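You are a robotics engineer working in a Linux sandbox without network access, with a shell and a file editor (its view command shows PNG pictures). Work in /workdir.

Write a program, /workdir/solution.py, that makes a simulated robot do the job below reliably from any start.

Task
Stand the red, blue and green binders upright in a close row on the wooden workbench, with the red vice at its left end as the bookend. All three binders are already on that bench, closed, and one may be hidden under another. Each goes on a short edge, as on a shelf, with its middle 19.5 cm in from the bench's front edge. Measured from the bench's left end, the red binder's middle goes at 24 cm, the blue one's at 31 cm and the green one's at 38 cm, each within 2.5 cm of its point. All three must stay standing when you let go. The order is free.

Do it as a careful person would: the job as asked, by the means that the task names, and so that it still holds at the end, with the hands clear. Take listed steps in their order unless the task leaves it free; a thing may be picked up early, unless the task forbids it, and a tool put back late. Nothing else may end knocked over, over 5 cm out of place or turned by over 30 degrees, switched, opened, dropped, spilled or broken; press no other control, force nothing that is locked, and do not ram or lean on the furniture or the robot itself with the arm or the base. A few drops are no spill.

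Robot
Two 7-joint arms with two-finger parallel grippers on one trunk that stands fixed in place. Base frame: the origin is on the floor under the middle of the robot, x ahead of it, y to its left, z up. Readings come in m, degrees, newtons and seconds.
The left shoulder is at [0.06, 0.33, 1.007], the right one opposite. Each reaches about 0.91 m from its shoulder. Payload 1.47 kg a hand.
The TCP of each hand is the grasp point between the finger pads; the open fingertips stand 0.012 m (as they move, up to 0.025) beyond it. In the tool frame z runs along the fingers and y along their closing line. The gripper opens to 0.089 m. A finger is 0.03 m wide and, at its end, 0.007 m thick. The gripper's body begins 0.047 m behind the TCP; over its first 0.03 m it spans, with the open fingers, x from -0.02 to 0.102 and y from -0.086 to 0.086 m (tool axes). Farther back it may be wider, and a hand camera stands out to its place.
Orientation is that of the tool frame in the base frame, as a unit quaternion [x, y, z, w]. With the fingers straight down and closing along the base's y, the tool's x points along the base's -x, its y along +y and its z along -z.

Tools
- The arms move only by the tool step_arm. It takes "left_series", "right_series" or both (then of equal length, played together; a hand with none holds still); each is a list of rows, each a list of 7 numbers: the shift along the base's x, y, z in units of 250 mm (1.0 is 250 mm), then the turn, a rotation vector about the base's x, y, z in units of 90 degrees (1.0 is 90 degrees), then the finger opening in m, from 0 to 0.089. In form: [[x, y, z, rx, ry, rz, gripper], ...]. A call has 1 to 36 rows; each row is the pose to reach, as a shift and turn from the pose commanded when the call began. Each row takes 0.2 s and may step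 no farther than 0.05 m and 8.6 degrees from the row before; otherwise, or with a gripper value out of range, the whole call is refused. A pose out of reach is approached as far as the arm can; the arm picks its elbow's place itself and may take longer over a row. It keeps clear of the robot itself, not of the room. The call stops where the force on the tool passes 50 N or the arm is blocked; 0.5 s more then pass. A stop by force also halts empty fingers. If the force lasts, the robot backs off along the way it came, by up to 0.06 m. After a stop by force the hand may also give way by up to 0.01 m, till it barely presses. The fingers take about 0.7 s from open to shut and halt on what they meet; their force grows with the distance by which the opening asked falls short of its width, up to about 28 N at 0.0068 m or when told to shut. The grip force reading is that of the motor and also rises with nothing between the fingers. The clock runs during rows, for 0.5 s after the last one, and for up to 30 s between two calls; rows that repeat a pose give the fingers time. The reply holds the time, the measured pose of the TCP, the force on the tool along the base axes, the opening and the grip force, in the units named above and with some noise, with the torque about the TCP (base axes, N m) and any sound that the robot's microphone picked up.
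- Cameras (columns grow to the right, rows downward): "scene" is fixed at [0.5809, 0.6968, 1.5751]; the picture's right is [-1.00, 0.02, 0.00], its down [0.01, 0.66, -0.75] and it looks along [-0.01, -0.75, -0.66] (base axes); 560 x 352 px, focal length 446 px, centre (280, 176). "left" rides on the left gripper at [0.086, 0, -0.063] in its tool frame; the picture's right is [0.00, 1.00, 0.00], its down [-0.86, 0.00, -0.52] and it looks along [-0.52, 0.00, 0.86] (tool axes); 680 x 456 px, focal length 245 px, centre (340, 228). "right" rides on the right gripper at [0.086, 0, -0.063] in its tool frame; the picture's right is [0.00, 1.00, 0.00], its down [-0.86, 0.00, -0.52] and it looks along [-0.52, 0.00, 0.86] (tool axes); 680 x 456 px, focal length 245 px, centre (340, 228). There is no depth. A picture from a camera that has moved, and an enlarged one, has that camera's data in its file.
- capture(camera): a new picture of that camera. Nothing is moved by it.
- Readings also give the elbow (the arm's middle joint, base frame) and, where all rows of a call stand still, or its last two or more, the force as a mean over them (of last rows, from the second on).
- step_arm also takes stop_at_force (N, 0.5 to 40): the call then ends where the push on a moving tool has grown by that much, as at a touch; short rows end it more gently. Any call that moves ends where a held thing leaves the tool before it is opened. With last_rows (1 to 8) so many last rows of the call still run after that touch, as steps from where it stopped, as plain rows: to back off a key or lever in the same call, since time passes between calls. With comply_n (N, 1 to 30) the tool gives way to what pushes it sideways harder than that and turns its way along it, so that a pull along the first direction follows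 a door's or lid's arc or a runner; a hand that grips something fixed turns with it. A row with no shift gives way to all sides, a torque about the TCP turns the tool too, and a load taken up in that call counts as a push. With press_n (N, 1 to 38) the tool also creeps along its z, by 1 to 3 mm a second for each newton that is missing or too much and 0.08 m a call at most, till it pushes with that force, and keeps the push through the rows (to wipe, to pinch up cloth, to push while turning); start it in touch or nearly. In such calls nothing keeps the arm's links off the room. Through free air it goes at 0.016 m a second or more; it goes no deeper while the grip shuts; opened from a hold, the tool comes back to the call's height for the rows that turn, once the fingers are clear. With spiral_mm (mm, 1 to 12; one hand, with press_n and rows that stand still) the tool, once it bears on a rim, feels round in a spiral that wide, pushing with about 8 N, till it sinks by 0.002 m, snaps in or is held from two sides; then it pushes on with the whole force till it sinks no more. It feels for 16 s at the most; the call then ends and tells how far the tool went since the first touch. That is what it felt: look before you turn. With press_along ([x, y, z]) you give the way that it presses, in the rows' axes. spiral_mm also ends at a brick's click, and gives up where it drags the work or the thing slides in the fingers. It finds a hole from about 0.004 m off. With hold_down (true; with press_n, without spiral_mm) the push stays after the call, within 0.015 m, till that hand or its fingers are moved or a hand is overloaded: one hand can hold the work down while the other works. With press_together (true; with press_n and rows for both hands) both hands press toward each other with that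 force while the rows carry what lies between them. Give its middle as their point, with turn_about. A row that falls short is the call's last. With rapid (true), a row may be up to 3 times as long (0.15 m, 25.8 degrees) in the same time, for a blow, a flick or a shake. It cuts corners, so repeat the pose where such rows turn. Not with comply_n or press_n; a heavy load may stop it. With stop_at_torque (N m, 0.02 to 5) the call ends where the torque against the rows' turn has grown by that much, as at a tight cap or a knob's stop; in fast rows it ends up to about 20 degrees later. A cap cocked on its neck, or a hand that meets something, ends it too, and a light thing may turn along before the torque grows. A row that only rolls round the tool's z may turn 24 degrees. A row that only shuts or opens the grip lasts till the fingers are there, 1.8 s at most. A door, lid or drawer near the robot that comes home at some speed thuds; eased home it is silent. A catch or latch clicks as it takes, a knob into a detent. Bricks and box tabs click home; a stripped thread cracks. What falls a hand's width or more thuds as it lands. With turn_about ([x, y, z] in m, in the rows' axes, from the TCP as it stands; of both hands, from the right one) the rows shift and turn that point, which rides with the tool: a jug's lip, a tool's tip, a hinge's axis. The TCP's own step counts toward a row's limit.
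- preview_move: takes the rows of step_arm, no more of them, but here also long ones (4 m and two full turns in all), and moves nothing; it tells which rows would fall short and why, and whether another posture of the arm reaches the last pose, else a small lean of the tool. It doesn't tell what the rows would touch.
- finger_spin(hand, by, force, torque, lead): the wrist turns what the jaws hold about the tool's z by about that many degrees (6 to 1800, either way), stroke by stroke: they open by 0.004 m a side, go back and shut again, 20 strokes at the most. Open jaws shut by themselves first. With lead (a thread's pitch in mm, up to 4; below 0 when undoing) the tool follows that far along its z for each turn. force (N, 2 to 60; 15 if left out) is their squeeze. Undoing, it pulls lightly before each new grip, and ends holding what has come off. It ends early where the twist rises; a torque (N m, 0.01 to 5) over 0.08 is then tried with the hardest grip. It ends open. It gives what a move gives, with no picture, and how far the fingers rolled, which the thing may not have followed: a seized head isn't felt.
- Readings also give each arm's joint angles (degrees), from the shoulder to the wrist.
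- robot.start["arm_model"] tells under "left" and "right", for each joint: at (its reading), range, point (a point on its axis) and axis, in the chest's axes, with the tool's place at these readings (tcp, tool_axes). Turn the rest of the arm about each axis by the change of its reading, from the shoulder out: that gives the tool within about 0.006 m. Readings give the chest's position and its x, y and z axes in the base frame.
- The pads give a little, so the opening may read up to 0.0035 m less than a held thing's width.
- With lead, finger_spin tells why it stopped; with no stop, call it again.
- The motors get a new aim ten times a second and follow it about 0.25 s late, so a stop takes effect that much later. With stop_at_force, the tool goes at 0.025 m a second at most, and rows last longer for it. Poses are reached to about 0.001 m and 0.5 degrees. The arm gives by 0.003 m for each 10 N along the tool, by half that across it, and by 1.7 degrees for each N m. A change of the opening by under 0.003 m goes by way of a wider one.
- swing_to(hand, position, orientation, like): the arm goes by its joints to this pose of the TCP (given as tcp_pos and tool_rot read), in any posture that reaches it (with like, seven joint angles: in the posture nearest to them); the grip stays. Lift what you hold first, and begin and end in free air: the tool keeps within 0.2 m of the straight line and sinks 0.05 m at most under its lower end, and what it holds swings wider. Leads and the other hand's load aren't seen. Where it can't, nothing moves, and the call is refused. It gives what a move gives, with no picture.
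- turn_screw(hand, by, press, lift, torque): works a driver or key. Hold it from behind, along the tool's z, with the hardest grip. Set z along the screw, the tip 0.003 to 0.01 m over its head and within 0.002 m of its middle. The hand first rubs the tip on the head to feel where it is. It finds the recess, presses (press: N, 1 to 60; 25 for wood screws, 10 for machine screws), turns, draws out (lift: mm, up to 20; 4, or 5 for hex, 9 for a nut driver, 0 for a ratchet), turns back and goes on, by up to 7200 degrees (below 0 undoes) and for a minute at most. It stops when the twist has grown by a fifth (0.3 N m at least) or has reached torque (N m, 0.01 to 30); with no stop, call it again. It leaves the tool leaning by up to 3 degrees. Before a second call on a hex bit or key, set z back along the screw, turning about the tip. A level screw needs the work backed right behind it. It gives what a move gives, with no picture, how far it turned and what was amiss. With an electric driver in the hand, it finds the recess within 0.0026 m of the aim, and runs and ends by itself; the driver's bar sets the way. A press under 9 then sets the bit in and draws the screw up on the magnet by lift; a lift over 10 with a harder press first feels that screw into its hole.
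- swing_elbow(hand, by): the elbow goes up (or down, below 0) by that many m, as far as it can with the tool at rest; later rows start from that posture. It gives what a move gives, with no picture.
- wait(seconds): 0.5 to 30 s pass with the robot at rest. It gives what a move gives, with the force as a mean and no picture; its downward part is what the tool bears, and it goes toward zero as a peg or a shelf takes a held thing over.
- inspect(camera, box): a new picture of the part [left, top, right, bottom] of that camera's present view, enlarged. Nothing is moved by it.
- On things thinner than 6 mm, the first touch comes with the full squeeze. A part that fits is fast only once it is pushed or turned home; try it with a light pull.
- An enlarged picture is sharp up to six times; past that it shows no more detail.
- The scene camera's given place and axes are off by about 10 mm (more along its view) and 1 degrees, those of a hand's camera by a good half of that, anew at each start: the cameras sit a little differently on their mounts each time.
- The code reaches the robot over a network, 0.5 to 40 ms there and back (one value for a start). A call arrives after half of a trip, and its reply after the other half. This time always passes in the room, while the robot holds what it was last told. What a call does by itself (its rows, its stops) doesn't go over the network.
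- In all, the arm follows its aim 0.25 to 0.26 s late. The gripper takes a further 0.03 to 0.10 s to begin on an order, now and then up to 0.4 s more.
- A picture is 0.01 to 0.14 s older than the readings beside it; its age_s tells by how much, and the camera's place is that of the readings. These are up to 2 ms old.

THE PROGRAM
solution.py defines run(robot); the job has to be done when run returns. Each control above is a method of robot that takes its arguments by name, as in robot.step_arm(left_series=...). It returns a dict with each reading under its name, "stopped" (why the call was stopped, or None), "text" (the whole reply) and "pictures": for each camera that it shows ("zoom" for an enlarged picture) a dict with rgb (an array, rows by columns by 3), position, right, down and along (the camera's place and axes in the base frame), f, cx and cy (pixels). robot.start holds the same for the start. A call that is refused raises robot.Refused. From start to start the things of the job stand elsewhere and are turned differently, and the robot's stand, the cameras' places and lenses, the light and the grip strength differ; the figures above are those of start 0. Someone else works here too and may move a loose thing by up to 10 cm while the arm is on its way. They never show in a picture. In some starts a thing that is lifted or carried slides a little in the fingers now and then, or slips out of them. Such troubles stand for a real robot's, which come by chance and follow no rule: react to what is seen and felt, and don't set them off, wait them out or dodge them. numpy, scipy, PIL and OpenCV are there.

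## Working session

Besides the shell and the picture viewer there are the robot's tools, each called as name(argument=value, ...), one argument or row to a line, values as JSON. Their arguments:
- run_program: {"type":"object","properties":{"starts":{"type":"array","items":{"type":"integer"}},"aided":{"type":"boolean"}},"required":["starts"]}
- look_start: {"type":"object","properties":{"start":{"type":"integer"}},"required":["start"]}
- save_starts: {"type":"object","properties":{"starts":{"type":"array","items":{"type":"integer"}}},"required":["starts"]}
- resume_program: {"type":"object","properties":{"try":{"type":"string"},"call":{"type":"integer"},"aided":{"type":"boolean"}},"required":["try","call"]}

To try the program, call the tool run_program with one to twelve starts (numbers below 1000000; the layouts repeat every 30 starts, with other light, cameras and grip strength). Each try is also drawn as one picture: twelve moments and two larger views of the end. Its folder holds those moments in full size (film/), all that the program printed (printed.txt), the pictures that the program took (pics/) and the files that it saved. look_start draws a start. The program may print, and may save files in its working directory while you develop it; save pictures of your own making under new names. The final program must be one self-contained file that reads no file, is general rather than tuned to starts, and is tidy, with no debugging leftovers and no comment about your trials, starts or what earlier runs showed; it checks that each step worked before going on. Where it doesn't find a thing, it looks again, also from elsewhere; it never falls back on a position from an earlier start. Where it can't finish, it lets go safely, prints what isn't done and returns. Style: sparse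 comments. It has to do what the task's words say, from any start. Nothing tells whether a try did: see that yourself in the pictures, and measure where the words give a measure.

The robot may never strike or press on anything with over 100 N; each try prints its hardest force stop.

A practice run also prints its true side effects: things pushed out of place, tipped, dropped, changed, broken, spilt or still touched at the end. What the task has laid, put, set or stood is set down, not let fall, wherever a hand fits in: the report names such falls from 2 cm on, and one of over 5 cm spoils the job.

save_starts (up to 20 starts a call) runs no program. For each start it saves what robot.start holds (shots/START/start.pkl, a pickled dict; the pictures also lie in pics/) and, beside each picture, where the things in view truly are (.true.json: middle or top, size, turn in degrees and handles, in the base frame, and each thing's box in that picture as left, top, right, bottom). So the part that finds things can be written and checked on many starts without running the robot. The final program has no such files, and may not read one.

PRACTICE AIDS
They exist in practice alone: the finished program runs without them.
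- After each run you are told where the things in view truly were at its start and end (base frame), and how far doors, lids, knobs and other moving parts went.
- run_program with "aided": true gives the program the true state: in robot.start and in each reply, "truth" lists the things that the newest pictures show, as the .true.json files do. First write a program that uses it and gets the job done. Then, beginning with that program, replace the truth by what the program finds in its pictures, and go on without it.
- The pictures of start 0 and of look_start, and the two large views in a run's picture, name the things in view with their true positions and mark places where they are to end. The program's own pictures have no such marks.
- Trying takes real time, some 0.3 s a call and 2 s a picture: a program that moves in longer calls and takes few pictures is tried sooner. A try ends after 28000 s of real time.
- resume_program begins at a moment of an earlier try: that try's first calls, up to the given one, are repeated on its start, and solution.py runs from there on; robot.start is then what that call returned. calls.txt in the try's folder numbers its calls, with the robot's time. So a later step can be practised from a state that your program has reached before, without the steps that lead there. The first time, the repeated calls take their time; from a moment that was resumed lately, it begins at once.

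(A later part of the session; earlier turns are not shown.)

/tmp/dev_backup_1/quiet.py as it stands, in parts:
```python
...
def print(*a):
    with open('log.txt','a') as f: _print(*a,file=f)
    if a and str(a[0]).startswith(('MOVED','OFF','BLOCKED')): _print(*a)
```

```bash
cd /workdir && cat dev/p2_vision.py; cat dev/sl.sh dev/post.sh; ls runs | tail -40
```

```text
# ---------------------------------------------------------------- pictures

GREY, DARK, WOOD, RED, BLUE, GREEN, UNSEEN = range(7)
LABELS = {"wood": WOOD, "red": RED, "blue": BLUE, "green": GREEN}
CONTRAST = {"wood": (1, 0, -1.15), "red": (1, -1.5, 0), "blue": (-1.5, 0, 1), "green": (-0.75, 1, -0.75)}
FACES = [(axis, side) for axis in range(3) for side in (-1, 1)]
PAGES = [(0, -1), (1, 1)]
COVER = 4 * HALF[0] * HALF[1]
FLIPS = [np.eye(4), turn(X, 180), turn(Y, 180), turn(Z, 180)]


def face_samples(spacing):
    points, normals, areas, pages = [], [], [], []
    for axis, side in FACES:
        counts = [1 if k == axis else max(2, round(2 * HALF[k] / spacing)) for k in range(3)]
        ticks = [[side * HALF[k]] if k == axis else ((np.arange(n) + 0.5) * 2 / n - 1) * HALF[k]
                 for k, n in enumerate(counts)]
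        face = list(grid(*ticks))
        points += face
        normals += [side * np.eye(3)[axis]] * len(face)
        areas += [4 * HALF.prod() / HALF[axis] / len(face)] * len(face)
        pages += [(axis, side) in PAGES] * len(face)
    return np.array(points), np.array(normals), np.array(areas), np.array(pages)


COARSE, FINE = face_samples(0.045), face_samples(0.012)


class Camera:
    """What is learnt about a hand camera: the error of its mount, and the gains that undo its colour cast."""

    def __init__(self, rgb):
        self.error = np.eye(4)
        colours = cv2.GaussianBlur(rgb, (0, 0), 1.5).reshape(-1, 3) + 4.0
        colours = colours[(colours[:, 1] > 50) & (colours.max(axis=1) < 250)]
        counts, ticks, _ = np.histogram2d(*np.log(colours[:, ::2] / colours[:, 1:2]).T, 140, [(-0.7, 0.7)] * 2)
        counts = cv2.GaussianBlur(counts, (0, 0), 3)
        # The grey floor and the wood make two peaks, a fixed step apart in red and blue.
        both = counts * np.roll(counts, (-17, 22), axis=(0, 1))
        red, blue = (ticks[k] + 0.005 for k in np.unravel_index(both.argmax(), both.shape))
        self.gains = np.exp([-red, 0, -blue])


class View:
    def __init__(self, camera, picture):
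        axes = Rotation.from_matrix(np.column_stack([picture[k] for k in ("right", "down", "along")]))
        self.camera, self.given = camera, pose(axes.as_matrix(), picture["position"])
        self.f, self.centre = picture["f"], np.array([picture["cx"], picture["cy"]]) - 0.5
        raw = cv2.GaussianBlur(np.float32(picture["rgb"]), (0, 0), 0.7)
        rgb, clipped = raw * np.float32(camera.gains), raw > 245
        self.contrast = {name: rgb @ np.float32(weights) for name, weights in CONTRAST.items()}
        r, g, b = np.moveaxis(rgb + 4, 2, 0)
        wood = np.where(clipped[..., 0], g > 1.08 * b, r > 1.27 * b) & ~clipped[..., 2]
        self.labels = np.select(
            [(r > 1.8 * g) & (r > 1.8 * b), (b > 1.35 * g) & (b > 1.8 * r), (g > 1.35 * r) & (g > 1.22 * b),
             r + g + b < 150, wood],
            [RED, BLUE, GREEN, DARK, WOOD], GREY)
        self.place(np.eye(4))

    def place(self, bench):
        self.T = inv(bench) @ self.given @ self.camera.error
        self.eye = self.T[:3, 3]

    def project(self, points):
        local = (points - self.eye) @ self.T[:3, :3]
        return self.centre + self.f * local[..., :2] / np.maximum(local[..., 2:], 1e-3)

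    def read(self, labels, pixels):
        col, row = np.moveaxis(np.rint(np.clip(pixels, -1, 9999)).astype(int), -1, 0)
        inside = (col >= 0) & (row >= 0) & (col < labels.shape[1]) & (row < labels.shape[0])
        return np.where(inside, labels[row * inside, col * inside], UNSEEN)

    def silhouette(self, box):
        outline = np.clip(self.project(box.corners()), -20000, 20000).astype(np.int32)
        return cv2.fillConvexPoly(np.zeros(self.labels.shape, np.uint8), cv2.convexHull(outline), 1) > 0

    def lookalikes(self, name):
        """Where the vice or the bins may have a binder's colour."""
        return (self.labels == LABELS[name]) & (self.silhouette(BINS) | (self.silhouette(VICE) & (name == "red")))

    def find_edge(self, name, at, normal, reach):
        """Where the named colour ends along the normals through these pixels, and whether it does."""
        steps = np.arange(-reach - 4, reach + 4.01, 0.5)
        line = at[:, None] + steps[:, None] * normal[:, None]
        labels = self.read(self.labels, line)
        own, seen = labels == LABELS[name], labels != UNSEEN
        k = np.arange(8, len(steps) - 8)
        ends = (own[:, k] & own[:, k - 2] & own[:, k - 4] & ~own[:, k + 1] & ~own[:, k + 3] & ~own[:, k + 5]
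                & seen[:, k + 8])
        best = k[np.argmin(np.where(ends, np.abs(steps[k]), np.inf), axis=1)]
        profile = map_coordinates(self.contrast[name], [line[..., 1], line[..., 0]], order=1, mode="nearest")
        window = best[:, None] + np.arange(-6, 7)
        fall = np.maximum(np.take_along_axis(-np.gradient(profile, axis=1), window, 1), 0) ** 3 + 1e-9
        offset = (fall * steps[window]).sum(axis=1) / fall.sum(axis=1)
        return at + offset[:, None] * normal, ends.any(axis=1)


class Edges:
    """Points on a thing's edges, paired with the places where the views show these edges."""

    def __init__(self):
        self.parts, self.expected = [], np.zeros(3)

    def add(self, view, name, labels, T, points, run, inward, reach, boxes):
        world, inward = apply(T, points), T[:3, :3] @ inward
        at = view.project(world)
        normal = (view.project(world + 0.002 * T[:3, run]) - at) @ np.array([[0, 1], [-1, 0]])
        normal /= np.maximum(norm(normal, axis=1, keepdims=True), 1e-9)
        scale = np.sum(normal * (at - view.project(world + 0.002 * inward)), axis=1, keepdims=True) / 0.002
        normal *= np.where(scale < 0, -1, 1)
        # An edge can be found only where a few pixels of the face beside it show.
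        strip = 5 / np.maximum(np.abs(scale), 1)
        visible = (strip[:, 0] < 0.04) & (view.read(view.labels, at) != UNSEEN)
        for box in boxes:
            visible &= ~box.hides(view.eye, world) & ~box.hides(view.eye, world + strip * inward)
        pixels, found = view.find_edge(name, at, normal, reach)
        self.expected[run] += np.sum(visible & (found | (view.read(labels, at + 3 * normal) != UNSEEN)))
        keep = found & visible
        if keep.sum() >= 2:
            self.parts.append((view, points[keep], pixels[keep], normal[keep], run))

    def misses(self, T):
        return np.concatenate([np.zeros(0)] + [np.sum((view.project(apply(T, points)) - pixels) * normals, axis=1)
                                               for view, points, pixels, normals, _ in self.parts])

    def met(self, T, pixels=1.2):
        """The share of edge points that lie where T puts them, along x or y, whichever is worse."""
        runs = np.array([run for _, points, _, _, run in self.parts for _ in points], int)
        hits = np.bincount(runs, np.abs(self.misses(T)) < pixels, 3)
        return (hits / np.maximum(self.expected, 8))[:2].min()


def bench_edges(views, binders, reach):
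    edges, boxes = Edges(), binders + [VICE, BINS]
    front, end = np.outer(np.arange(0.2, 1.4, 0.01), -Y), np.outer(np.arange(0.14, 0.4, 0.005), X)
    for view in views:
        # Seen from outside, the wood of the top runs on down the side of the slab.
        if view.eye[0] > -0.015:
            edges.add(view, "wood", view.labels, np.eye(4), front, 1, X, reach, boxes)
        if view.eye[1] < 0.015:
            edges.add(view, "wood", view.labels, np.eye(4), end, 0, -Y, reach, boxes)
    return edges


def find_bench(views):
    """The bench's rough pose in the base frame, or None."""
    cell = 0.005
    xs, ys = np.arange(0.2, 1.6, cell), np.arange(1.1, -1.6, -cell)
    plane = grid(xs, ys, [BENCH_HEIGHT]).reshape(len(xs), len(ys), 3)
    size = (round(BENCH_LENGTH / cell), round(BENCH_DEPTH / cell))
    best, bench = 0.1 / cell ** 2, None
    for view in views:
        view.place(np.eye(4))
    for yaw in np.arange(-10, 10.1, 0.5):
        labels = np.array([view.read(view.labels, view.project(apply(turn(Z, yaw), plane))) for view in views])
        votes = np.float32((labels == WOOD).sum(axis=0) - (labels == GREY).sum(axis=0))
        total = cv2.boxFilter(votes, -1, size, anchor=(0, 0), normalize=False, borderType=cv2.BORDER_CONSTANT)
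        if total.max() > best:
            best, corner = total.max(), plane[np.unravel_index(total.argmax(), total.shape)]
            bench = turn(Z, yaw) @ shift(corner)
    return bench


def best_of(rated):
    return max(rated, key=lambda entry: entry[0])[1] if rated else None


def labelled_like(T, like):
    return min((T @ flip for flip in FLIPS), key=lambda option: angle(option, like))


def at_rest(T):
    level, thickness = levelled(T), 2 * HALF[2]
    return resting(level, *T[:2, 3], thickness * max(0, round(underside(level) / thickness)))


class Search:
    """Looks for one binder: roughly by the areas of its colour, then exactly by its edges."""

    # Roll, pitch, height of the support and doubt about the roll.
    RESTING = [(0, 0, 0, 0), (0, 0, 0.05, 0), (0, 0, 0.1, 0), (90, 0, 0, 0), (0, 90, 0, 0)]
    LEANING = [(45, 0, 0, 25), (135, 0, 0, 25)]

    def __init__(self, views, colour, binders):
        self.views, self.colour = views, colour
        self.others = [Box(T) for other, T in binders.items() if other != colour]
        self.labels = [np.where(view.lookalikes(colour), UNSEEN, view.labels) for view in views]
        self.random = np.random.default_rng(0)
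        # What each label is worth on a cover, on any narrow side, and on the pages.
        self.worth = np.array([[-0.6, -0.2, -1.5, -0.6, -0.6, -0.6, 0],
                               [0.0, -0.2, -1.5, -0.6, -0.6, -0.6, 0],
                               [0.3, -0.2, -0.5, -0.6, -0.6, -0.6, 0]])
        self.worth[:, LABELS[colour]] = 1, 1, -1

    def score(self, poses, exact=False):
        """In covers seen squarely; `exact` tells the pages from the spine and foot."""
        points, normals, areas, pages = FINE if exact else COARSE
        kind = 2 * pages if exact else 1 * (normals[:, 2] == 0)
        axes = np.swapaxes(poses[:, :3, :3], 1, 2)
        points, normals = points @ axes + poses[:, None, :3, 3], normals @ axes
        total = np.zeros(len(poses))
        for view, labels in zip(self.views, self.labels):
            ray = view.eye - points
            weight = areas * np.sum(ray * normals, axis=-1) * 0.25 / norm(ray, axis=-1) ** 3
            which, sample = np.nonzero(weight > 0)
            facing = points[which, sample]
            worth = self.worth[kind[sample], view.read(labels, view.project(facing))]
            for box in self.others:
                worth[box.hides(view.eye, facing)] = 0
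            total += np.bincount(which, worth * weight[which, sample], len(poses))
        return total / COVER

    def spills(self, T):
        """Whether patches of the binder's colour run on beyond T."""
        area = 0
        for view, labels in zip(self.views, self.labels):
            core, whole = (view.silhouette(Box(T, HALF + margin)) for margin in (-0.005, 0.007))
            patches = cv2.connectedComponents(np.uint8(labels == LABELS[self.colour]))[1]
            beyond = np.isin(patches, np.unique(patches[core & (patches > 0)])) & ~whole
            area += beyond.sum() * (norm(T[:3, 3] - view.eye) / view.f) ** 2
        return area > 0.02 * COVER

    def climb(self, poses, rows, spread):
        rows = rows + self.random.normal(size=rows.shape) * spread
        for _ in range(9):
            best = rows[np.argsort(-self.score(poses(rows)))[:20]]
            spread = 0.68 * spread
            rows = np.vstack([best, np.repeat(best, 12, axis=0) + self.random.normal(size=(240, len(spread))) * spread])
        return poses(best[:1])[0]

    def guesses(self, ways):
        """The best-scoring pose for each way that a binder can lie."""
        for roll, pitch, height, doubt in ways:
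            def poses(rows):
                T = np.tile(np.eye(4), (len(rows), 1, 1))
                T[:, :3, :3] = Rotation.from_euler("ZYX", rows[:, 2:], degrees=True).as_matrix()
                T[:, :2, 3], T[:, 2, 3] = rows[:, :2], height + extent(T)[:, 2]
                return T

            level = height + extent(turn(Y, pitch) @ turn(X, roll))[2]
            spots = self.random.uniform((-0.15, -1.25, level), (0.45, -0.05, level), (20000, 3))
            votes = sum(view.read(labels, view.project(spots)) == LABELS[self.colour]
                        for view, labels in zip(self.views, self.labels))
            if votes.sum() >= 10:
                count = 1500 if doubt else 600
                seeds = spots[self.random.choice(len(spots), count, p=votes ** 2 / np.sum(votes ** 2)), :2]
                rows = np.column_stack([seeds, self.random.uniform(-90, 90, count), np.tile([pitch, roll], (count, 1))])
                yield self.climb(poses, rows, np.array([0.05, 0.05, 20, 0.25 * doubt, doubt]))

    def best_flip(self, T, like):
        options = np.array([T @ flip for flip in FLIPS])
        return options[np.argmax(self.score(options, True) - 1e-5 * np.array([angle(o, like) for o in options]))]

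    def edges(self, T, reach):
        edges = Edges()
        for view, labels in zip(self.views, self.labels):
            eye = apply(inv(T), view.eye)
            facing = [(axis, side) for axis, side in FACES if side * eye[axis] > HALF[axis]]
            coloured = [face for face in facing if face not in PAGES]
            for (axis, side), (border, sign) in itertools.product(coloured, FACES):
                if border == axis or (border, sign) in coloured:
                    continue
                # The covers are rounded, and the pages begin a cover's thickness in.
                deep, short = (0.004, 0.001) if (border, sign) in facing else (0.0015, 0.0015)
                run = 3 - axis - border
                points = np.zeros((int(HALF[run] / 0.004), 3))
                points[:, axis], points[:, border] = side * (HALF[axis] - deep), sign * (HALF[border] - short)
                points[:, run] = np.linspace(0.007 - HALF[run], HALF[run] - 0.007, len(points))
                edges.add(view, self.colour, labels, T, points, run, -sign * np.eye(3)[border], reach,
                          self.others + [VICE])
        return edges

    def fit(self, T, plane=None):
        """Fit to the edges, freely or keeping to the xy plane of a frame. Gives the pose and the share met."""
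        axes = np.kron(np.eye(2), np.eye(3) if plane is None else plane[:3, :3])
        stiffness = (40, 40, 40, 8, 8, 8) if plane is None else (40, 40, 2000, 400, 400, 8)
        for reach in (9, 5, 3):
            edges, start = self.edges(T, reach), T

            def misses(x):
                return np.concatenate([edges.misses(nudged(start, axes @ x)), stiffness * x])

            T = nudged(start, axes @ least_squares(misses, np.zeros(6), loss="cauchy", f_scale=reach / 4,
                                                   x_scale=0.01).x)
        return T, edges.met(T)

    def settle(self, T, like):
        """The fitted pose near T: square on its support, unless the edges clearly say otherwise."""
        T = self.best_flip(T, like)
        square, met = self.fit(at_rest(T), np.eye(4))
        if met < 0.85:
            loose, met_loose = self.fit(square if is_level(T) else T)
            if met_loose > met + 0.15 and not is_level(loose) and self.can_rest(loose):
                return loose, met_loose
        return at_rest(square), met

    def can_rest(self, T):
        """It must not be inside another binder, and if it leans, it must lean on something."""
        if gap(SKIN, [T], self.others + [BENCH]) < -0.012:
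            return False
        return is_level(T) or (underside(T) < 0.06 and gap(SKIN, [T], self.others + [VICE, BINS]) < 0.012)

    def rough(self):
        """The pose of a binder that is at rest and in plain view, or None. The cameras may be a little off."""
        rated = []
        for T in self.guesses(self.RESTING):
            T = self.best_flip(T, np.eye(4))
            if self.score(T[None], True)[0] > 0.2 * len(self.views):
                T = at_rest(self.fit(T, np.eye(4))[0])
                rated.append((self.score(T[None], True)[0] / len(self.views) + self.edges(T, 9).met(T, 4), T))
        return best_of(rated)

    def locate(self, expected, thorough):
        """The binder's pose, or None where the views don't settle it."""
        found = []
        if expected is not None:
            T, met = self.settle(expected, expected)
            if met > 0.5 and not self.spills(T):
                return T
            if not thorough and not self.spills(expected):
                return None
            found.append((T, met))
        like = np.eye(4) if expected is None else expected
        found += [self.settle(T, like) for T in self.guesses(self.RESTING + self.LEANING)]
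        rated = [(self.score(T[None], True)[0] + 0.2 * met + 0.03 * is_level(T), T) for T, met in found
                 if met > 0.4 and self.can_rest(T) and not self.spills(T)]
        return best_of(rated)

    def track(self, expected):
        """The pose of a held binder, which can only slide and pivot between the pads, or None."""
        def poses(rows):
            return np.array([expected @ nudge([x, y, 0, 0, 0, twist]) for x, y, twist in rows])

        T, met = self.fit(self.best_flip(expected, expected), expected)
        if met < 0.6 or self.spills(T):
            guess = self.climb(poses, np.zeros((400, 3)), np.array([0.025, 0.025, 0.25]))
            T, met = self.fit(self.best_flip(guess, expected), expected)
        if met < 0.6 or self.spills(T):
            return None
        slip = inv(expected) @ labelled_like(T, expected)
        return poses([(*slip[:2, 3], rotvec(np.eye(4), slip)[2])])[0]


def calibrate(views, cameras, bench, binders):
    """Fit the cameras' mounts, the bench and the binders together. Gives the bench, or None if it fits badly."""
    def planar(T, x):
        return nudged(T, [x[0], x[1], 0, 0, 0, x[2]])

    for reach in (14, 9, 5, 3, 3):
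        for view in views:
            view.place(bench)
        rim, outlines = bench_edges(views, [Box(T) for T in binders.values()], reach), {}
        for colour, T in binders.items():
            search = Search(views, colour, binders)
            binders[colour] = search.best_flip(T, T)
            outlines[colour] = search.edges(binders[colour], reach)
        errors, start, poses = [camera.error for camera in cameras], bench, dict(binders)

        def misses(x):
            nonlocal bench
            bench = planar(start, x[:3])
            for camera, error, six in zip(cameras, errors, x[3:15].reshape(2, 6)):
                camera.error = error @ nudge(six)
            for view in views:
                view.place(bench)
            for (colour, T), three in zip(poses.items(), x[15:].reshape(-1, 3)):
                binders[colour] = planar(T, three)
            return np.concatenate([rim.misses(np.eye(4)), 30 * x] + [outlines[c].misses(binders[c]) for c in poses])

        misses(least_squares(misses, np.zeros(15 + 3 * len(poses)), loss="cauchy", f_scale=reach / 4,
                             x_scale=0.01, max_nfev=20).x)
    agreed = rim.met(np.eye(4)) > 0.35 and all(outlines[c].met(T) > 0.5 for c, T in binders.items())
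    return bench if agreed else None
#!/bin/sh
for r in "$@"; do echo "== $r"; grep -v "^[0-9]* *step_\|^[0-9]* *swing\|every row" /workdir/runs/$r/log.txt | sed 's/np.float64//; s/  */ /g; s/\[ /[/g' | cut -c1-${W:-200}; done
for r in "$@"; do echo "== $r"; grep -B2 -A1 "^PLAN ('Carry" $r/log.txt | grep  "swing\|step_\|PLAN" | sed "s/  */ /g; s/\[ /[/g; s/F \[.*\] w [0-9.]*//; s/np.float64.*//; s/^[0-9]* //; s/'//g; s/.*  q/q/" | cut -c1-80 | paste - - -; grep "would fall\|REFUSED\|out of reach" $r/log.txt | cut -c25-150; done
009_start74
009_start85
009_start96
010_start0
011_start0
011_start22
012_start0
012_start22
013_start0
013_start2
013_start22
013_start3
013_start5
014_start2
014_start5
015_start0
015_start1
015_start22
015_start3
015_start4
015_start7
015_start8
016_start7
017_start142
017_start157
017_start169
017_start184
017_start201
017_start216
017_start233
017_start248
021_start0
021_start1
021_start1025
021_start13
021_start22
021_start233
021_start3
021_start7
021_start8
```

```bash
cd /workdir && cat runs/021_start1025/log.txt | cut -c1-200 | sed -n 1,200p
```

```text
1   swing l 3.7 [ 509  300 1352] [ 0 59  0] F [0.4, -0.1, -0.9] w 0.0888 q [ 20 -14 -11  78  -7  85   8]  
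3   swing r 7.4 [ 509 -301 1351] [ 0 59  0] F [-0.6, 0.4, 0.3] w 0.089 q [ 23 -14 -13  78  -8  85   8]  
5   step_ l 11.7 [ -22 -226  403] [40 59  0] F [-0.8, 0.2, 0.0] w 0.0888 q [ 28  13   6  52 -32 103  63]  
7   step_ l 15.2 [ -11 -201  367] [-54  48 -17] F [0.1, -0.6, 0.1] w 0.0888 q [ 24  -9 -19  92  30  69 -36]  
9   step_ l 17.6 [-77 -63 437] [-28  44 -36] F [-0.6, 0.1, 0.7] w 0.0888 q [ 10 -25 -15  98  18  68   2]  
11   step_ r 19.8 [ -21 -777  400] [39 59 -1] F [0.6, -0.4, -0.5] w 0.089 q [ 21   0 -39  71  26  91 -54]  
13   step_ r 23.4 [ -11 -697  383] [-13  66  30] F [-0.7, 0.0, -0.4] w 0.089 q [ 23  -3 -15  75  -9  84  50]  
15   step_ r 25.5 [ -76 -838  436] [27 45 37] F [0.4, -0.5, 0.1] w 0.089 q [ 26 -23 -39  90  15  74  -6]  
BENCH [582 399 900] [0 0 0] [ 0.002 -0.001  0.   ] 28.6
REFRESH 2 4.2 red [  70 -319   25] [0 0 0] err [0 1 0] | blue [  60 -606   75] [0 0 0] err [ 0 -1  0] | green? [  60 -606   25] [0 0 0] err [-10   9   0]
19   swing r 58.8 [ -87 -399  419] [-15   0 -90] F [0.4, 0.4, -0.3] w 0.089 q [ 58  -7   3 105 -92  76   8]  
20   preview right_series every row is in reach
PLAN ('Carry', 'red', 'right', (0, 0), 0.089, np.float64(-0.097)) 0.1
21   step_ r 62.5 [ -86 -319   26] [  0   0 -90] F [0.1, 0.1, -0.8] w 0.089 q [  63   26    0  123 -113   77   62]  
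REFRESH 1 0.4 red [  70 -320   25] [0 0 0] err [0 0 0] | blue [  61 -608   75] [0 0 0] err [ 1 -3  0] | green? [  60 -606   25] [0 0 0] err [-10   9   0]
23   step_ r 66.0 [ -27 -320   23] [  1   0 -90] F [0.1, -0.5, 0.2] w 0.089 q [  58   30   -2  116 -119   72   62]  
24   step_ r 67.7 [ -27 -320   25] [  0   0 -90] F [-0.4, -0.5, 3.7] w 0.0499 q [  58   30   -2  116 -119   72   62]  
TRACK red exp [  70 -319   26] [0 0 0] got [  70 -320   26] [0 0 0] ('err [0 0 1]', np.float64(0.94)) 0.2
26   step_ r 74.1 [ -28 -319  146] [1 0 0] F [-0.1, -0.9, -5.6] w 0.0499 q [  51   15    5  117 -116   65  137]  
TRACK red exp [  69 -318  146] [ 1  0 90] got [  70 -318  146] [ 1  0 90] ('err [0 1 0]', np.float64(0.94)) 0.1
28   step_ r 76.6 [ -27 -239  147] [0 0 0] F [-0.2, -0.1, -5.9] w 0.0499 q [  54   27    7  101 -112   69  131]  
TRACK red exp [  70 -239  148] [ 0  0 90] got [  71 -239  146] [ 0  1 90] ('err [ 0  0 -1]', np.float64(0.91)) 0.1
30   step_ r 80.3 [  98 -240  147] [-1  0  0] F [1.1, -0.2, -4.3] w 0.0499 q [  48   41    2   78 -114   57  126]  
TRACK red exp [ 195 -241  148] [-1  0 90] got [ 196 -241  146] [-1  1 90] ('err [ 1  0 -1]', np.float64(0.65)) 0.1
32   step_ r 82.2 [  96 -238  144] [-1  0  0] F [-0.9, 0.0, -4.0] w 0.0499 q [  48   42    2   78 -114   58  126] stopped in row 6 (right hand): the force on the tool changed by as muc 
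33   step_ r 84.3 [  98 -240  146] [-1  0  0] F [0.8, -0.2, 0.8] w 0.0575 q [  48   42    2   78 -114   57  126]  
34   step_ r 85.8 [  38 -239  147] [-1  0  0] F [0.3, 0.1, -0.3] w 0.0575 q [  52   34    4   90 -113   63  129]  
35   step_ r 89.3 [ -79 -400  418] [-15   0   0] F [0.6, 0.2, 0.0] w 0.0575 q [ 53  -6   7 105 -92  75  99]  
36   swing r 92.3 [ -77 -837  437] [27 45 36] F [0.4, 0.5, -0.8] w 0.0575 q [ 23 -23 -37  90  16  74  -6]  
37   step_ r 93.6 [ -77 -837  437] [27 45 36] F [-1.0, 0.0, -0.7] w 0.089 q [ 23 -23 -37  90  16  74  -6]  
REFRESH 2 2.7 red [ 193 -239  145] [-1  0 90] err [-1  1  0] | blue [  59 -606   75] [0 0 0] err [ 0 -1  0] | green? [  60 -606   25] [0 0 0] err [-10   9   0]
40 swing_to REFUSED it found no way there; nothing moved
41   step_ r 100.9 [ -80 -420  419] [-11  64   3] F [-0.6, -0.2, 0.5] w 0.089 q [ 42  29  13  22 -32 114  50]  ['right hand out of reach, approached as far as the arm can: row 15 (row 15: the arm is s
42   preview right_series right hand would fall short: row 1, 11 (row 1: the arm is stretched; short by 0.02 m and 1.0 degrees; no clear posture reaches the last pose from here
43   swing r 103.0 [ -77 -837  437] [27 45 36] F [0.1, -0.1, 0.3] w 0.089 q [ 23 -23 -37  90  16  74  -6]  
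44 swing_to REFUSED it found no way there; nothing moved
45   step_ l 106.4 [ -81 -412  423] [  2  62 -12] F [0.0, 0.2, 0.4] w 0.0888 q [ 41  31  26  20 -42 112  54]  ['left hand out of reach, approached as far as the arm can: row 13 (row 13: the arm is str
46   preview left_series left hand would fall short: row 1, 2, 3, 4, 5, 6, 7, 8, 9, 10, 11 (row 1: the arm is stretched; short by 0.088 m and 6.0 degrees; no clear posture rea
47   swing l 109.3 [-77 -65 437] [-28  45 -37] F [0.8, 0.5, 0.7] w 0.0888 q [ 29 -28 -26  98   8  66   9]  
48   swing r 111.2 [ -80 -400  420] [-15  55   0] F [0.4, -0.3, -0.5] w 0.089 q [ 57  17  -9  46 -28  99  54]  
49   preview right_series every row is in reach
PLAN ('Push', 'blue', 'right', (55,), 0.089, np.float64(0.0)) 0.3
50   step_ r 116.1 [ 212 -604  145] [ 0 55  0] F [-1.0, -0.4, -0.4] w 0.089 q [ 36  34 -34  78  18  39   1]  
REFRESH 1 0.2 red [ 195 -241  145] [ 0  0 90] err [ 1 -1  0] | blue [  60 -608   75] [0 0 0] err [ 1 -3  0] | green? [  60 -606   25] [0 0 0] err [-10   9   0]
52   step_ r 119.3 [ 210 -606   89] [ 0 55  0] F [0.2, 0.2, 0.3] w 0.089 q [ 36  35 -32  84  20  31   0]  
53   step_ r 122.6 [ 156 -606   94] [ 1 55  1] F [6.1, -0.2, 3.7] w 0.089 q [ 43  24 -36 100  15  25   2]  
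54   step_ r 124.5 [ 165 -607  167] [ 1 55  0] F [-0.1, 0.8, 0.0] w 0.089 q [ 42  23 -37  90  12  37   4]  
55   step_ r 129.0 [ -80 -399  419] [-14  55   1] F [-0.3, -1.1, -0.3] w 0.089 q [ 58  16 -12  48 -27  98  54]  
56   swing r 130.9 [ -77 -837  436] [28 45 37] F [-0.2, 0.4, 0.8] w 0.089 q [ 23 -23 -37  90  16  74  -6]  
57   step_ r 132.0 [ -77 -836  436] [28 45 37] F [0.4, 0.4, 0.3] w 0.089 q [ 23 -23 -37  90  16  74  -6]  
REFRESH 2 0.5 red [ 193 -239  145] [-1  0 90] err [-1  1  0] | blue [  19 -606   75] [0 0 0] err [ 0 -1  0] | green [  69 -614   25] [0 0 0] err [-1  1  0]
60   swing r 135.7 [-136 -400  420] [-15   0 -90] F [0.8, 0.5, 0.3] w 0.089 q [ 62 -11   5 109 -90  82   8]  
61   preview right_series every row is in reach
PLAN ('Carry', 'blue', 'right', (0.07, 0), 0.089, np.float64(-0.094)) 0.1
62   step_ r 139.2 [-135 -536   75] [  0   0 -90] F [-0.6, 0.4, 0.1] w 0.089 q [  57  -15   -8  165 -127   73   66]  
REFRESH 1 0.2 red [ 195 -241  145] [ 0  0 90] err [ 1 -1  0] | blue [  20 -606   75] [0 0 0] err [ 1 -1  0] | green [  69 -616   25] [0 0 0] err [-1 -1  0]
64   step_ r 142.6 [ -73 -535   75] [  0   0 -90] F [0.2, -0.7, 0.1] w 0.089 q [  52   -6  -12  156 -136   69   69]  
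65   step_ r 144.1 [ -73 -535   75] [  0   0 -90] F [-0.8, 0.7, 0.9] w 0.05 q [  52   -6  -12  156 -136   69   69]  
TRACK blue exp [  21 -605   75] [0 0 0] got [  19 -606   75] [0 0 0] ('err [ 0 -1  0]', np.float64(0.92)) 0.1
67   step_ r 150.9 [  35 -606  334] [ 1 26  0] F [0.8, 0.2, -7.4] w 0.05 q [ 64 -23 -42 117 -69  30  62]  
TRACK blue exp [  89 -605  230] [ 1 26 90] got [  85 -605  233] [ 1 26 90] ('err [-1  1  2]', np.float64(0.94)) 0.1
69   step_ r 155.6 [  67 -399  284] [ 0 25  0] F [0.7, -0.1, -7.9] w 0.05 q [ 71   9 -39  98 -62  31  78]  
TRACK blue exp [ 123 -400  182] [ 0 25 90] got [ 121 -400  181] [-1 26 90] ('err [ 1  2 -1]', np.float64(0.9)) 0.1
71   step_ r 158.7 [ -45 -399  221] [ 0 -1  0] F [-0.1, 0.5, -3.1] w 0.05 q [  81   -5  -30  129 -118   61  132]  
TRACK blue exp [  50 -399  153] [ 0 -1 90] got [  45 -399  149] [ 0  2 90] ('err [0 0 0]', np.float64(0.9)) 0.1
73   step_ r 160.1 [ -42 -401  215] [ 0 -3  0] F [-1.3, 1.0, -2.2] w 0.05 q [  81   -3  -30  130 -120   63  135]  
74   step_ r 163.2 [ -42 -310  215] [ 0 -2  0] F [-0.3, -0.4, -3.4] w 0.05 q [  81   11  -26  114 -109   62  131]  
TRACK blue exp [  48 -311  145] [ 0  1 90] got [  50 -311  146] [ 0  0 90] ('err [0 1 1]', np.float64(0.79)) 0.1
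76   step_ r 166.3 [ 104 -312  216] [ 0 -2  0] F [0.0, -0.3, -6.4] w 0.05 q [  67   30  -31   89 -109   41  133]  
TRACK blue exp [ 194 -311  145] [ 0  1 90] got None  0.9
78   step_ r 168.8 [ 104 -310  215] [ 0 -2  0] F [-0.2, 0.0, -5.0] w 0.05 q [  67   31  -31   89 -109   41  133] stopped in row 4 (right hand): the force on the tool changed by as muc 
79   step_ r 170.1 [ 104 -311  216] [ 0 -3  0] F [-1.2, -1.5, 1.4] w 0.0573 q [  67   31  -31   89 -110   42  134]  
80   step_ r 171.6 [  43 -311  212] [ 0 -3  0] F [0.0, -0.1, -0.1] w 0.0573 q [  74   22  -30  102 -111   50  134]  
81   step_ r 174.5 [ -77 -400  420] [-15  -2   0] F [-0.1, 0.6, -0.3] w 0.0573 q [ 82  -6 -20 106 -97  78 100]  
82   swing r 177.8 [ -77 -837  436] [27 44 36] F [0.2, 0.6, -0.7] w 0.0573 q [ 22 -23 -36  91  16  74  -6]  
83   step_ r 179.3 [ -77 -837  436] [27 44 36] F [0.3, 0.6, 0.3] w 0.0888 q [ 23 -23 -36  91  16  74  -6]  
REFRESH 2 1.7 red [ 195 -238  145] [-1  0 90] err [0 1 0] | blue [ 194 -311  145] [ 0  0 90] err [-1  1  0] | green [  71 -615   25] [0 0 0] err [1 0 0]
86   swing r 185.2 [ -86 -400  419] [-15   0 -90] F [0.9, -0.2, -0.5] w 0.0888 q [ 60  -7   1 105 -92  77   9]  
87   preview right_series every row is in reach
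PLAN ('Carry', 'green', 'right', (0, 0), 0.089, np.float64(-0.097)) 0.4
88   step_ r 189.3 [ -86 -615   25] [  0   0 -90] F [0.6, 0.1, -0.6] w 0.0888 q [  51   -4  -23  166 -151   75   80]  
REFRESH 1 0.5 red [ 195 -239  145] [-1  0 90] err [0 0 0] | blue? [ 194 -311  145] [ 0  0 90] err [-1  1  0] | green [  72 -619   25] [0 0 0] err [ 2 -4  0]
90   step_ r 193.7 [ -26 -613   26] [  0   0 -90] F [-0.4, 0.5, 0.3] w 0.0888 q [  48    5  -25  155 -155   70   83]  
91   step_ r 195.2 [ -27 -614   25] [  0   0 -90] F [0.2, -0.2, -0.3] w 0.0499 q [  48    6  -25  155 -155   71   84]  
TRACK green exp [  70 -614   25] [0 0 0] got [  71 -616   25] [0 0 0] ('err [ 1 -1  0]', np.float64(0.93)) 0.1
93   step_ r 201.3 [ -26 -615  150] [0 0 0] F [0.2, -2.6, 3.2] w 0.0499 q [  56  -22  -36  153 -152   54  149]  
TRACK green exp [  71 -616  151] [ 0  0 90] got [  70 -616  145] [ 0  0 90] ('err [1 1 0]', np.float64(0.93)) 0.1
95   step_ r 205.7 [ -27 -382  150] [0 0 0] F [0.1, -4.2, 6.4] w 0.0499 q [  70    8  -20  126 -118   61  142]  
TRACK green exp [  70 -382  150] [ 0  0 90] got [  70 -382  147] [ 0  0 90] ('err [1 2 2]', np.float64(0.82)) 0.1
97   step_ r 208.6 [  93 -374  150] [1 0 0] F [-9.4, -0.8, 11.0] w 0.0499 q [  61   24  -26  105 -124   46  147]  
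TRACK green exp [ 190 -372  150] [ 1  0 90] got [ 190 -372  147] [ 1 -1 90] ('err [1 2 2]', np.float64(0.93)) 0.1
99   step_ r 209.9 [  93 -374  150] [1 0 0] F [-2.8, -2.8, 0.5] w 0.0499 q [  61   24  -25  105 -124   46  147] stopped in row 3 (right hand): the force on the tool changed by as muc 
100   step_ r 212.0 [  93 -374  150] [1 0 0] F [0.1, -0.3, 0.4] w 0.0575 q [  61   24  -25  105 -124   46  146]  
101   step_ r 213.6 [  33 -374  148] [1 0 0] F [-0.7, -0.5, 0.2] w 0.0575 q [  66   16  -23  116 -123   53  145]  
102   step_ r 216.7 [ -80 -398  420] [-14   0   0] F [-0.5, 0.3, -0.3] w 0.0575 q [ 72  -7 -11 106 -94  75  99]  
103   swing r 219.5 [ -77 -837  437] [28 44 37] F [0.3, 0.8, 0.1] w 0.0575 q [ 23 -23 -37  90  16  74  -6]  
104   step_ r 221.0 [ -77 -836  437] [28 44 37] F [1.0, 0.2, -0.8] w 0.0889 q [ 23 -23 -37  90  16  74  -6]  
REFRESH 2 2.5 red [ 195 -239  145] [-1  0 90] err [0 0 0] | blue? [ 194 -311  145] [ 0  0 90] err [-29  -2   0] | green [ 188 -373  145] [ 0  0 90] err [-1  1  0]
107   step_ l 226.3 [ -14 -223  396] [-11  43 -16] F [-0.4, 0.4, -0.1] w 0.0888 q [ 24 -17  -4 102 -10  48  28]  
109   step_ l 228.2 [-78 -64 438] [-27  44 -36] F [-0.8, 0.4, 0.2] w 0.0888 q [ 28 -28 -26  98   8  66   8]  
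REFRESH 3 0.7 red [ 194 -238  145] [-1  0 90] err [-1  1  0] | blue [ 222 -308  145] [ 1  0 90] err [-1  1  0] | green [ 188 -373  145] [ 0  0 90] err [-1  1  0]
PLAN None 0.1
```

```bash
cd /workdir && sed -n 88,100p runs/021_start1025/calls.txt | cut -c1-200; cat > solution.py <<'EOF'
import numpy as np
from scipy.spatial.transform import Rotation
def show(tag, r):
    R = Rotation.from_quat(r['right_tool_rot']).as_matrix()
    print(tag, (np.array(r['right_tcp_pos'])*1000).round(1), 'zaxis', np.degrees(R[1:,2]).round(2), 'roll', np.degrees(R[1,0]).round(2), r['right_ft_force'], r['right_moment'], r['right_grip_width'])
def run(robot):
    show('start', robot.start)
    show('still', robot.step_arm(right_series=[[0,0,0,0,0,0,0]]*3))
    show('still', robot.step_arm(right_series=[[0,0,0,0,0,0,0]]*3))
    for k in range(9):
        show('up', robot.step_arm(right_series=[[0,0,0.001/0.25,0,0,0,0]]*3))
    for k in range(3):
        show('down', robot.step_arm(right_series=[[0,0,-0.001/0.25,0,0,0,0]]*3))
EOF
```

```text
88 193.7 s step_arm
89 195.2 s step_arm
90 195.2 s capture
91 201.3 s step_arm
92 201.3 s capture
93 205.7 s step_arm
94 205.7 s capture
95 208.6 s step_arm
96 208.6 s capture
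97 209.9 s step_arm
98 212.0 s step_arm
99 213.6 s step_arm
100 216.7 s step_arm
```

resume_program(
  try="021_start1025",
  call=95,
  aided=true,
)

```text
start 1025: the program ran to its end; ended at 223 s after 14 calls; force stops 0; side effects: binder s4 is still touched; picture: runs/022_start1025/film.png
truly, at the start (base frame, m): report binder middle [0.65, 0.08, 0.925], turned 26.0 degrees; fitting bench top top [0.905, -0.35, 0.9], turned -90.0 degrees; report binder middle [0.64, -0.205, 0.975], turned 50.0 degrees; report binder middle [0.65, -0.215, 0.925], turned 20.0 degrees; vice screw bar middle [0.5, 0.31, 0.946], turned to -0.0 degrees (shut 0.0, open 200.0); vice jaw middle [0.574, 0.31, 0.97], slid to -0.0 (shut 0.0, open 0.08)
truly, at the end (base frame, m): report binder middle [0.776, 0.161, 1.045], turned 89.0 degrees; fitting bench top top [0.905, -0.35, 0.9], turned -90.0 degrees; report binder middle [0.776, 0.087, 1.045], turned 90.0 degrees; report binder middle [0.774, 0.023, 1.046], turned 91.0 degrees; left fitting bench drawer middle [0.778, -0.021, 0.778], slid to 0.0 (shut 0.0, open 0.415); vice jaw middle [0.574, 0.31, 0.97], slid to -0.0 (shut 0.0, open 0.08); vice screw bar middle [0.5, 0.31, 0.946], turned to -0.0 degrees (shut 0.0, open 200.0); abrasive wheel middle [1.05, -0.06, 0.91], turned 115.0 degrees; parts bin middle [1.07, -0.06, 0.962], turned -90.0 degrees; parts bin middle [1.07, 0.105, 0.962], turned -90.0 degrees
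truly, parts that move: vice screw bar turns from 0 (shut) to 200 (open) degrees: -0 at the start, -0 to -0 on the way, -0 at the end; vice jaw slides from 0 (shut) to 80 (open) mm: -0 at the start, -0 to -0 on the way, -0 at the end; left fitting bench drawer slides from 0 (shut) to 415 (open) mm: 0 at the start, 0 to 0 on the way, 0 at the end
start [ 678.3   21.3 1045.5] zaxis [0.73 0.  ] roll -0.08 [-2.3, 1.4, 4.3] [-0.19, 0.22, -0.07] 0.0501
still [ 678.3   21.3 1045.5] zaxis [0.73 0.  ] roll -0.08 [-4.2, 0.8, 4.6] [-0.11, -0.37, -0.19] 0.0501
still [ 678.3   21.3 1045.5] zaxis [0.73 0.08] roll -0.08 [-1.0, 0.7, 5.7] [-0.12, 0.1, 0.24] 0.0501
up [ 678.4   21.3 1045.5] zaxis [0.73 0.  ] roll -0.08 [-0.6, 1.3, 2.7] [0.05, 0.0, 0.1] 0.0501
up [ 678.4   21.2 1045.5] zaxis [0.81 0.  ] roll -0.16 [-1.2, 0.4, 4.1] [-0.21, 0.29, -0.01] 0.0501
up [ 678.5   21.5 1045.6] zaxis [ 0.81 -0.16] roll 0.0 [-2.3, -0.7, 2.9] [0.12, -0.39, -0.07] 0.0501
up [ 678.5   21.5 1045.6] zaxis [ 0.81 -0.16] roll 0.0 [1.3, 0.5, -3.3] [0.17, -0.28, 0.18] 0.0501
up [ 678.7   21.5 1046.9] zaxis [ 0.81 -0.81] roll 0.01 [0.5, -0.2, -4.4] [-0.01, -0.12, 0.02] 0.0501
up [ 678.7   21.5 1046.9] zaxis [ 0.81 -0.81] roll 0.01 [1.2, 0.0, -3.9] [-0.01, -0.12, 0.0] 0.0501
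up [ 679.    21.5 1047.9] zaxis [ 0.81 -0.97] roll 0.01 [0.3, -0.9, -4.3] [-0.04, 0.02, 0.03] 0.0501
up [ 678.3   22.1 1049.5] zaxis [ 0.81 -1.46] roll 0.01 [-1.3, 0.0, -4.3] [-0.02, 0.24, -0.04] 0.0501
up [ 678.5   22.  1049.9] zaxis [ 0.89 -1.46] roll -0.07 [0.3, -0.2, -6.2] [0.0, 0.3, 0.03] 0.0501
down [ 678.3   22.  1049.7] zaxis [ 0.81 -1.46] roll 0.01 [0.1, -0.2, -5.1] [0.01, 0.31, 0.01] 0.0501
down [ 677.7   22.  1048.4] zaxis [ 0.81 -1.13] roll 0.01 [-0.9, 0.1, -4.8] [-0.04, 0.16, 0.02] 0.0501
down [ 678.5   21.9 1047.5] zaxis [ 0.81 -0.89] roll 0.01 [0.1, 0.9, -5.1] [-0.01, -0.04, 0.01] 0.0501
```

```bash
cd /workdir && grep -n -A8 "^def route" /tmp/dev_backup_1/p3_plan.py; grep -h "swing r\|swing l" runs/017_start*/log.txt | grep " 6[45] " | head; cat dev/kin.py | head -60; cat dev/tp.py; grep -v "^[0-9]* *step_\|every row" runs/021_start1/log.txt | cut -c1-170 | sed -n 20,60p
```

```text
28:def route(hand, T):
29-    """From the hand's post to T, by way of the air in front of the bench."""
30-    x, y, z = T[:3, 3]
31-    start, end, front = attitude(POSTS[hand]), attitude(T), min(x, -0.08)
32-    return [POSTS[hand], hand_pose((front, y, 0.38), *(start + end) / 2),
33-            hand_pose((front, y, min(z + 0.1, 0.3)), *end), T]
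34-
35-
36-def hand_skin(opening):
19   swing r 40.3 [ -80 -606  420] [-1 65  0] F [0.6, 0.4, 0.4] w 0.089 q [ 26 -26   1  90 -11  94  24]  
80   swing l 159.3 [ -86 -450  420] [  0   0 -90] F [0.2, 1.3, 0.1] w 0.0888 q [  42  -19   25  115  -86   65 -172]  
86   swing l 175.5 [ -86 -450  420] [  0   0 -90] F [-0.6, 0.0, 0.0] w 0.0888 q [  42  -18   26  114  -86   65 -172]  
89   swing r 181.0 [ -80 -615  420] [ 0 65  0] F [0.3, -0.4, -0.1] w 0.0889 q [ 26 -26   0  90 -11  94  23]  
109   swing l 215.0 [ -90 -450  420] [  0   0 -90] F [0.1, 0.6, 0.4] w 0.0888 q [  42  -19   26  115  -85   65 -172]  
19   swing r 42.6 [ -80 -606  420] [ 0 65  0] F [-0.1, 0.5, 0.6] w 0.0889 q [ 28  -8   9  73 -14  94  34]  
31   swing r 65.4 [ -87 -449  420] [  0   0 -90] F [-0.2, 0.3, 1.1] w 0.0889 q [ 65 -13   1 111 -94  66   9]  
54   swing r 110.9 [-135 -516  420] [-16   0 -90] F [0.9, 0.5, -0.4] w 0.0891 q [ 65 -16   9 114 -87  89   8]  
36   swing r 73.7 [ -80 -605  420] [ 0 65  0] F [-0.3, -0.6, -0.3] w 0.0889 q [ 25  -5   2  71 -11  92  25]  
41   swing r 84.6 [ -80 -608  420] [ 0 65  0] F [0.2, 0.3, 0.6] w 0.0889 q [ 25 -18  -2  84 -10  91  21]  
import pickle,numpy as np
from scipy.spatial.transform import Rotation as Rot
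class Arm:
    def __init__(s,m,chest):
        s.at=np.radians(m['at']); s.rng=np.radians(m['range']); s.p=np.array(m['point'])+chest
        s.a=np.array(m['axis']); s.a/=np.linalg.norm(s.a,axis=1)[:,None]
        s.tcp=np.array(m['tcp'])+chest; s.R=np.array(m['tool_axes']).T
    def fk(s,q):
        R=np.eye(3); t=np.zeros(3); P=[];A=[]
        for i in range(7):
            P.append(R@s.p[i]+t); A.append(R@s.a[i])
            r=Rot.from_rotvec(s.a[i]*(q[i]-s.at[i])).as_matrix()
            t=t+R@(s.p[i]-r@s.p[i]); R=R@r
        return R@s.tcp+t,R@s.R,np.array(P),np.array(A)
    def ik(s,pos,R,q,n=60):
        q=np.array(q,float)
        for _ in range(n):
            p,r,P,A=s.fk(q)
            e=np.r_[pos-p,0.3*Rot.from_matrix(R@r.T).as_rotvec()]
            if np.linalg.norm(e)<1e-4: return q
            J=np.vstack([np.cross(A,p-P).T,0.3*A.T])
            dq=J.T@np.linalg.solve(J@J.T+1e-4*np.eye(6),e)
            dq*=min(1,0.3/np.abs(dq).max())
            q=np.clip(q+dq,s.rng[:,0],s.rng[:,1])
        return None
st=pickle.load(open('/workdir/shots/0/start.pkl','rb'))
arms={h:Arm(st['arm_model'][h],np.array(st['chest position'])) for h in('left','right')}
def frame(z,x):
    z=np.array(z,float);z/=np.linalg.norm(z);x=np.array(x,float);x-=z*(x@z);x/=np.linalg.norm(x)
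    return np.c_[x,np.cross(z,x),z]
exec(''.join(open('/workdir/dev/'+f).read() for f in('p1_geom.py','p2_vision.py','p3_plan.py','util.py')))
def show(name,B,c):
    t=time.time(); L=list(Planner(B,-0.45).options(c))
    print(name,c,round(time.time()-t,1),[(type(p).__name__[0],p.colour[0],p.hand[0],p.manner,p.opening,float(getattr(p,'grasp',np.eye(4))[0,3].round(3)) ) for p in L][:6],len(L))
F=lambda x,y,z=0.025,yaw=0: shift(x,y,z)@turn(Z,yaw)
R,G=F(0.07,-0.32),F(0.07,-0.615)
if __name__=='__main__':
    show('start',dict(red=R,green=G,blue=F(0.06,-0.605,0.075)),'red')
    show('pulled',dict(red=R,green=G,blue=F(0.022,-0.605,0.075)),'red')
    show('pulled',dict(red=stand('red'),green=G,blue=F(0.022,-0.605,0.075)),'blue')
    show('last',dict(red=stand('red'),green=G,blue=stand('blue')),'green')
    show('last',dict(red=stand('red'),green=F(0.073,-0.615),blue=stand('blue')),'green')
    for c in PLACES:
        B={k:stand(k) for k in PLACES}; B[c]=shift(-0.02,0,0)@B[c]; show('regrasp',B,c)
        B={k:stand(k) for k in PLACES}; B[c]=shift(0.03,0,0)@B[c]; show('regrasp',B,c)
TRACK red exp [  71 -318   25] [0 0 0] got [  71 -318   25] [0 0 0] ('err [1 2 0]', np.float64(0.94)) 0.1
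TRACK red exp [  71 -318  146] [ 0  0 90] got [  70 -318  146] [ 0  0 90] ('err [0 2 0]', np.float64(0.93)) 0.1
TRACK red exp [  69 -239  147] [ 0  0 90] got [  68 -239  147] [ 0  1 90] ('err [0 2 1]', np.float64(0.92)) 0.1
TRACK red exp [ 196 -240  148] [ 0  0 90] got [ 196 -240  148] [ 0  1 90] ('err [2 2 1]', np.float64(0.65)) 0.1
57   swing r 128.2 [ -77 -836  437] [27 45 36] F [-0.4, 0.4, 0.3] w 0.0576 q [  3 -39 -17 104  18  78  -3]  
REFRESH 2 0.3 red [ 194 -241  145] [-1  0 90] err [0 1 0] | blue [  16 -606   75] [0 0 0] err [ 0 -1  0] | green [  70 -615   25] [0 0 0] err [0 0 0]
61   swing r 133.2 [-138 -399  421] [-15   0 -90] F [-0.2, 0.3, -1.0] w 0.0888 q [ 75  -6  10 104 -88 101   8]  
PLAN ('Carry', 'blue', 'right', (0.07, 0), 0.089, np.float64(-0.094)) 0.1
REFRESH 1 0.2 red [ 195 -242  145] [ 0  0 90] err [1 0 0] | blue [  16 -605   75] [0 0 0] err [0 0 0] | green [  70 -615   25] [0 0 0] err [0 0 0]
TRACK blue exp [  16 -606   75] [0 0 0] got [  16 -605   75] [0 0 0] ('err [0 0 0]', np.float64(0.93)) 0.1
TRACK blue exp [  90 -613  237] [-2 24 88] got [  90 -613  226] [-2 18 88] ('err [-1 12  2]', np.float64(0.93)) 0.1
TRACK blue exp [ 121 -400  182] [ 0 25 91] got [ 128 -400  180] [ 0 24 91] ('err [1 2 1]', np.float64(0.92)) 0.1
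TRACK blue exp [  51 -399  149] [ 0 -1 90] got [  49 -399  148] [ 0  0 90] ('err [0 2 2]', np.float64(0.92)) 0.1
80   swing r 168.6 [ -77 -837  437] [27 45 36] F [-0.2, 0.3, 0.1] w 0.0578 q [  3 -39 -17 104  18  78  -3]  
REFRESH 2 0.5 red [ 194 -241  145] [-1  0 90] err [0 1 0] | blue [  49 -400  145] [ 0  0 90] err [0 0 0] | green [  70 -614   25] [0 0 0] err [0 1 0]
84   swing r 174.3 [-106 -400  420] [-15   0   0] F [-0.1, -0.5, -0.6] w 0.0888 q [ 67  -6  13 104 -88  95  98]  
PLAN ('Carry', 'blue', 'right', (0, 0), 0.089, np.float64(-0.094)) 0.0
REFRESH 1 0.2 red [ 195 -242  145] [ 0  0 90] err [1 0 0] | blue [  49 -400  145] [ 0  0 90] err [0 0 0] | green? [  70 -614   25] [0 0 0] err [0 1 0]
TRACK blue exp [  48 -399  145] [ 0  0 90] got [  49 -399  147] [ 0  0 90] ('err [0 2 2]', np.float64(0.92)) 0.1
TRACK blue exp [  51 -400  145] [ 0  0 90] got [  52 -400  147] [ 0  0 90] ('err [0 2 2]', np.float64(0.92)) 0.2
TRACK blue exp [  49 -309  146] [ 0  1 90] got [  50 -309  148] [ 0  0 90] ('err [0 2 2]', np.float64(0.85)) 0.1
TRACK blue exp [ 195 -311  147] [ 0  0 90] got None  0.3
101   swing r 202.3 [ -77 -837  437] [27 45 37] F [0.1, 0.2, 0.4] w 0.0578 q [  3 -39 -17 105  18  78  -3]  
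REFRESH 2 0.4 red [ 195 -240  145] [-1  0 90] err [1 1 0] | blue [ 195 -312  145] [ 0  0 90] err [0 0 0] | green [  71 -615   25] [0 0 0] err [1 0 0]
105   swing r 207.3 [ -87 -400  421] [-15   0 -90] F [-0.4, 1.4, -0.1] w 0.0887 q [ 74  -4   4 102 -89  94   8]  
PLAN ('Carry', 'green', 'right', (0, 0), 0.089, np.float64(-0.097)) 0.1
REFRESH 1 0.3 red [ 195 -241  145] [-1  0 90] err [1 0 0] | blue [ 196 -313  145] [ 0  0 90] err [ 1 -1  0] | green [  71 -615   25] [0 0 0] err [1 0 0]
TRACK green exp [  70 -617   24] [0 0 0] got [  71 -616   24] [0 0 0] ('err [ 1 -1 -1]', np.float64(0.93)) 0.1
TRACK green exp [  71 -614  149] [ 0 -1 90] got [  71 -614  150] [ 0  1 90] ('err [1 1 2]', np.float64(0.94)) 0.1
TRACK green exp [  71 -380  147] [ 0  0 90] got [  72 -380  150] [ 0  1 90] ('err [1 2 2]', np.float64(0.87)) 0.1
TRACK green exp [ 194 -380  146] [ 0  0 90] got None  0.5
122   swing r 242.0 [ -76 -837  437] [27 44 37] F [0.4, 0.3, 1.0] w 0.0577 q [  3 -39 -17 105  18  78  -3]  
REFRESH 2 3.6 red [ 195 -240  145] [-1  0 90] err [1 1 0] | blue [ 196 -313  145] [ 0  0 90] err [ 1 -1  0] | green [ 193 -382  145] [ 0  0 90] err [-2 -1  0]
PLAN None 0.0
```

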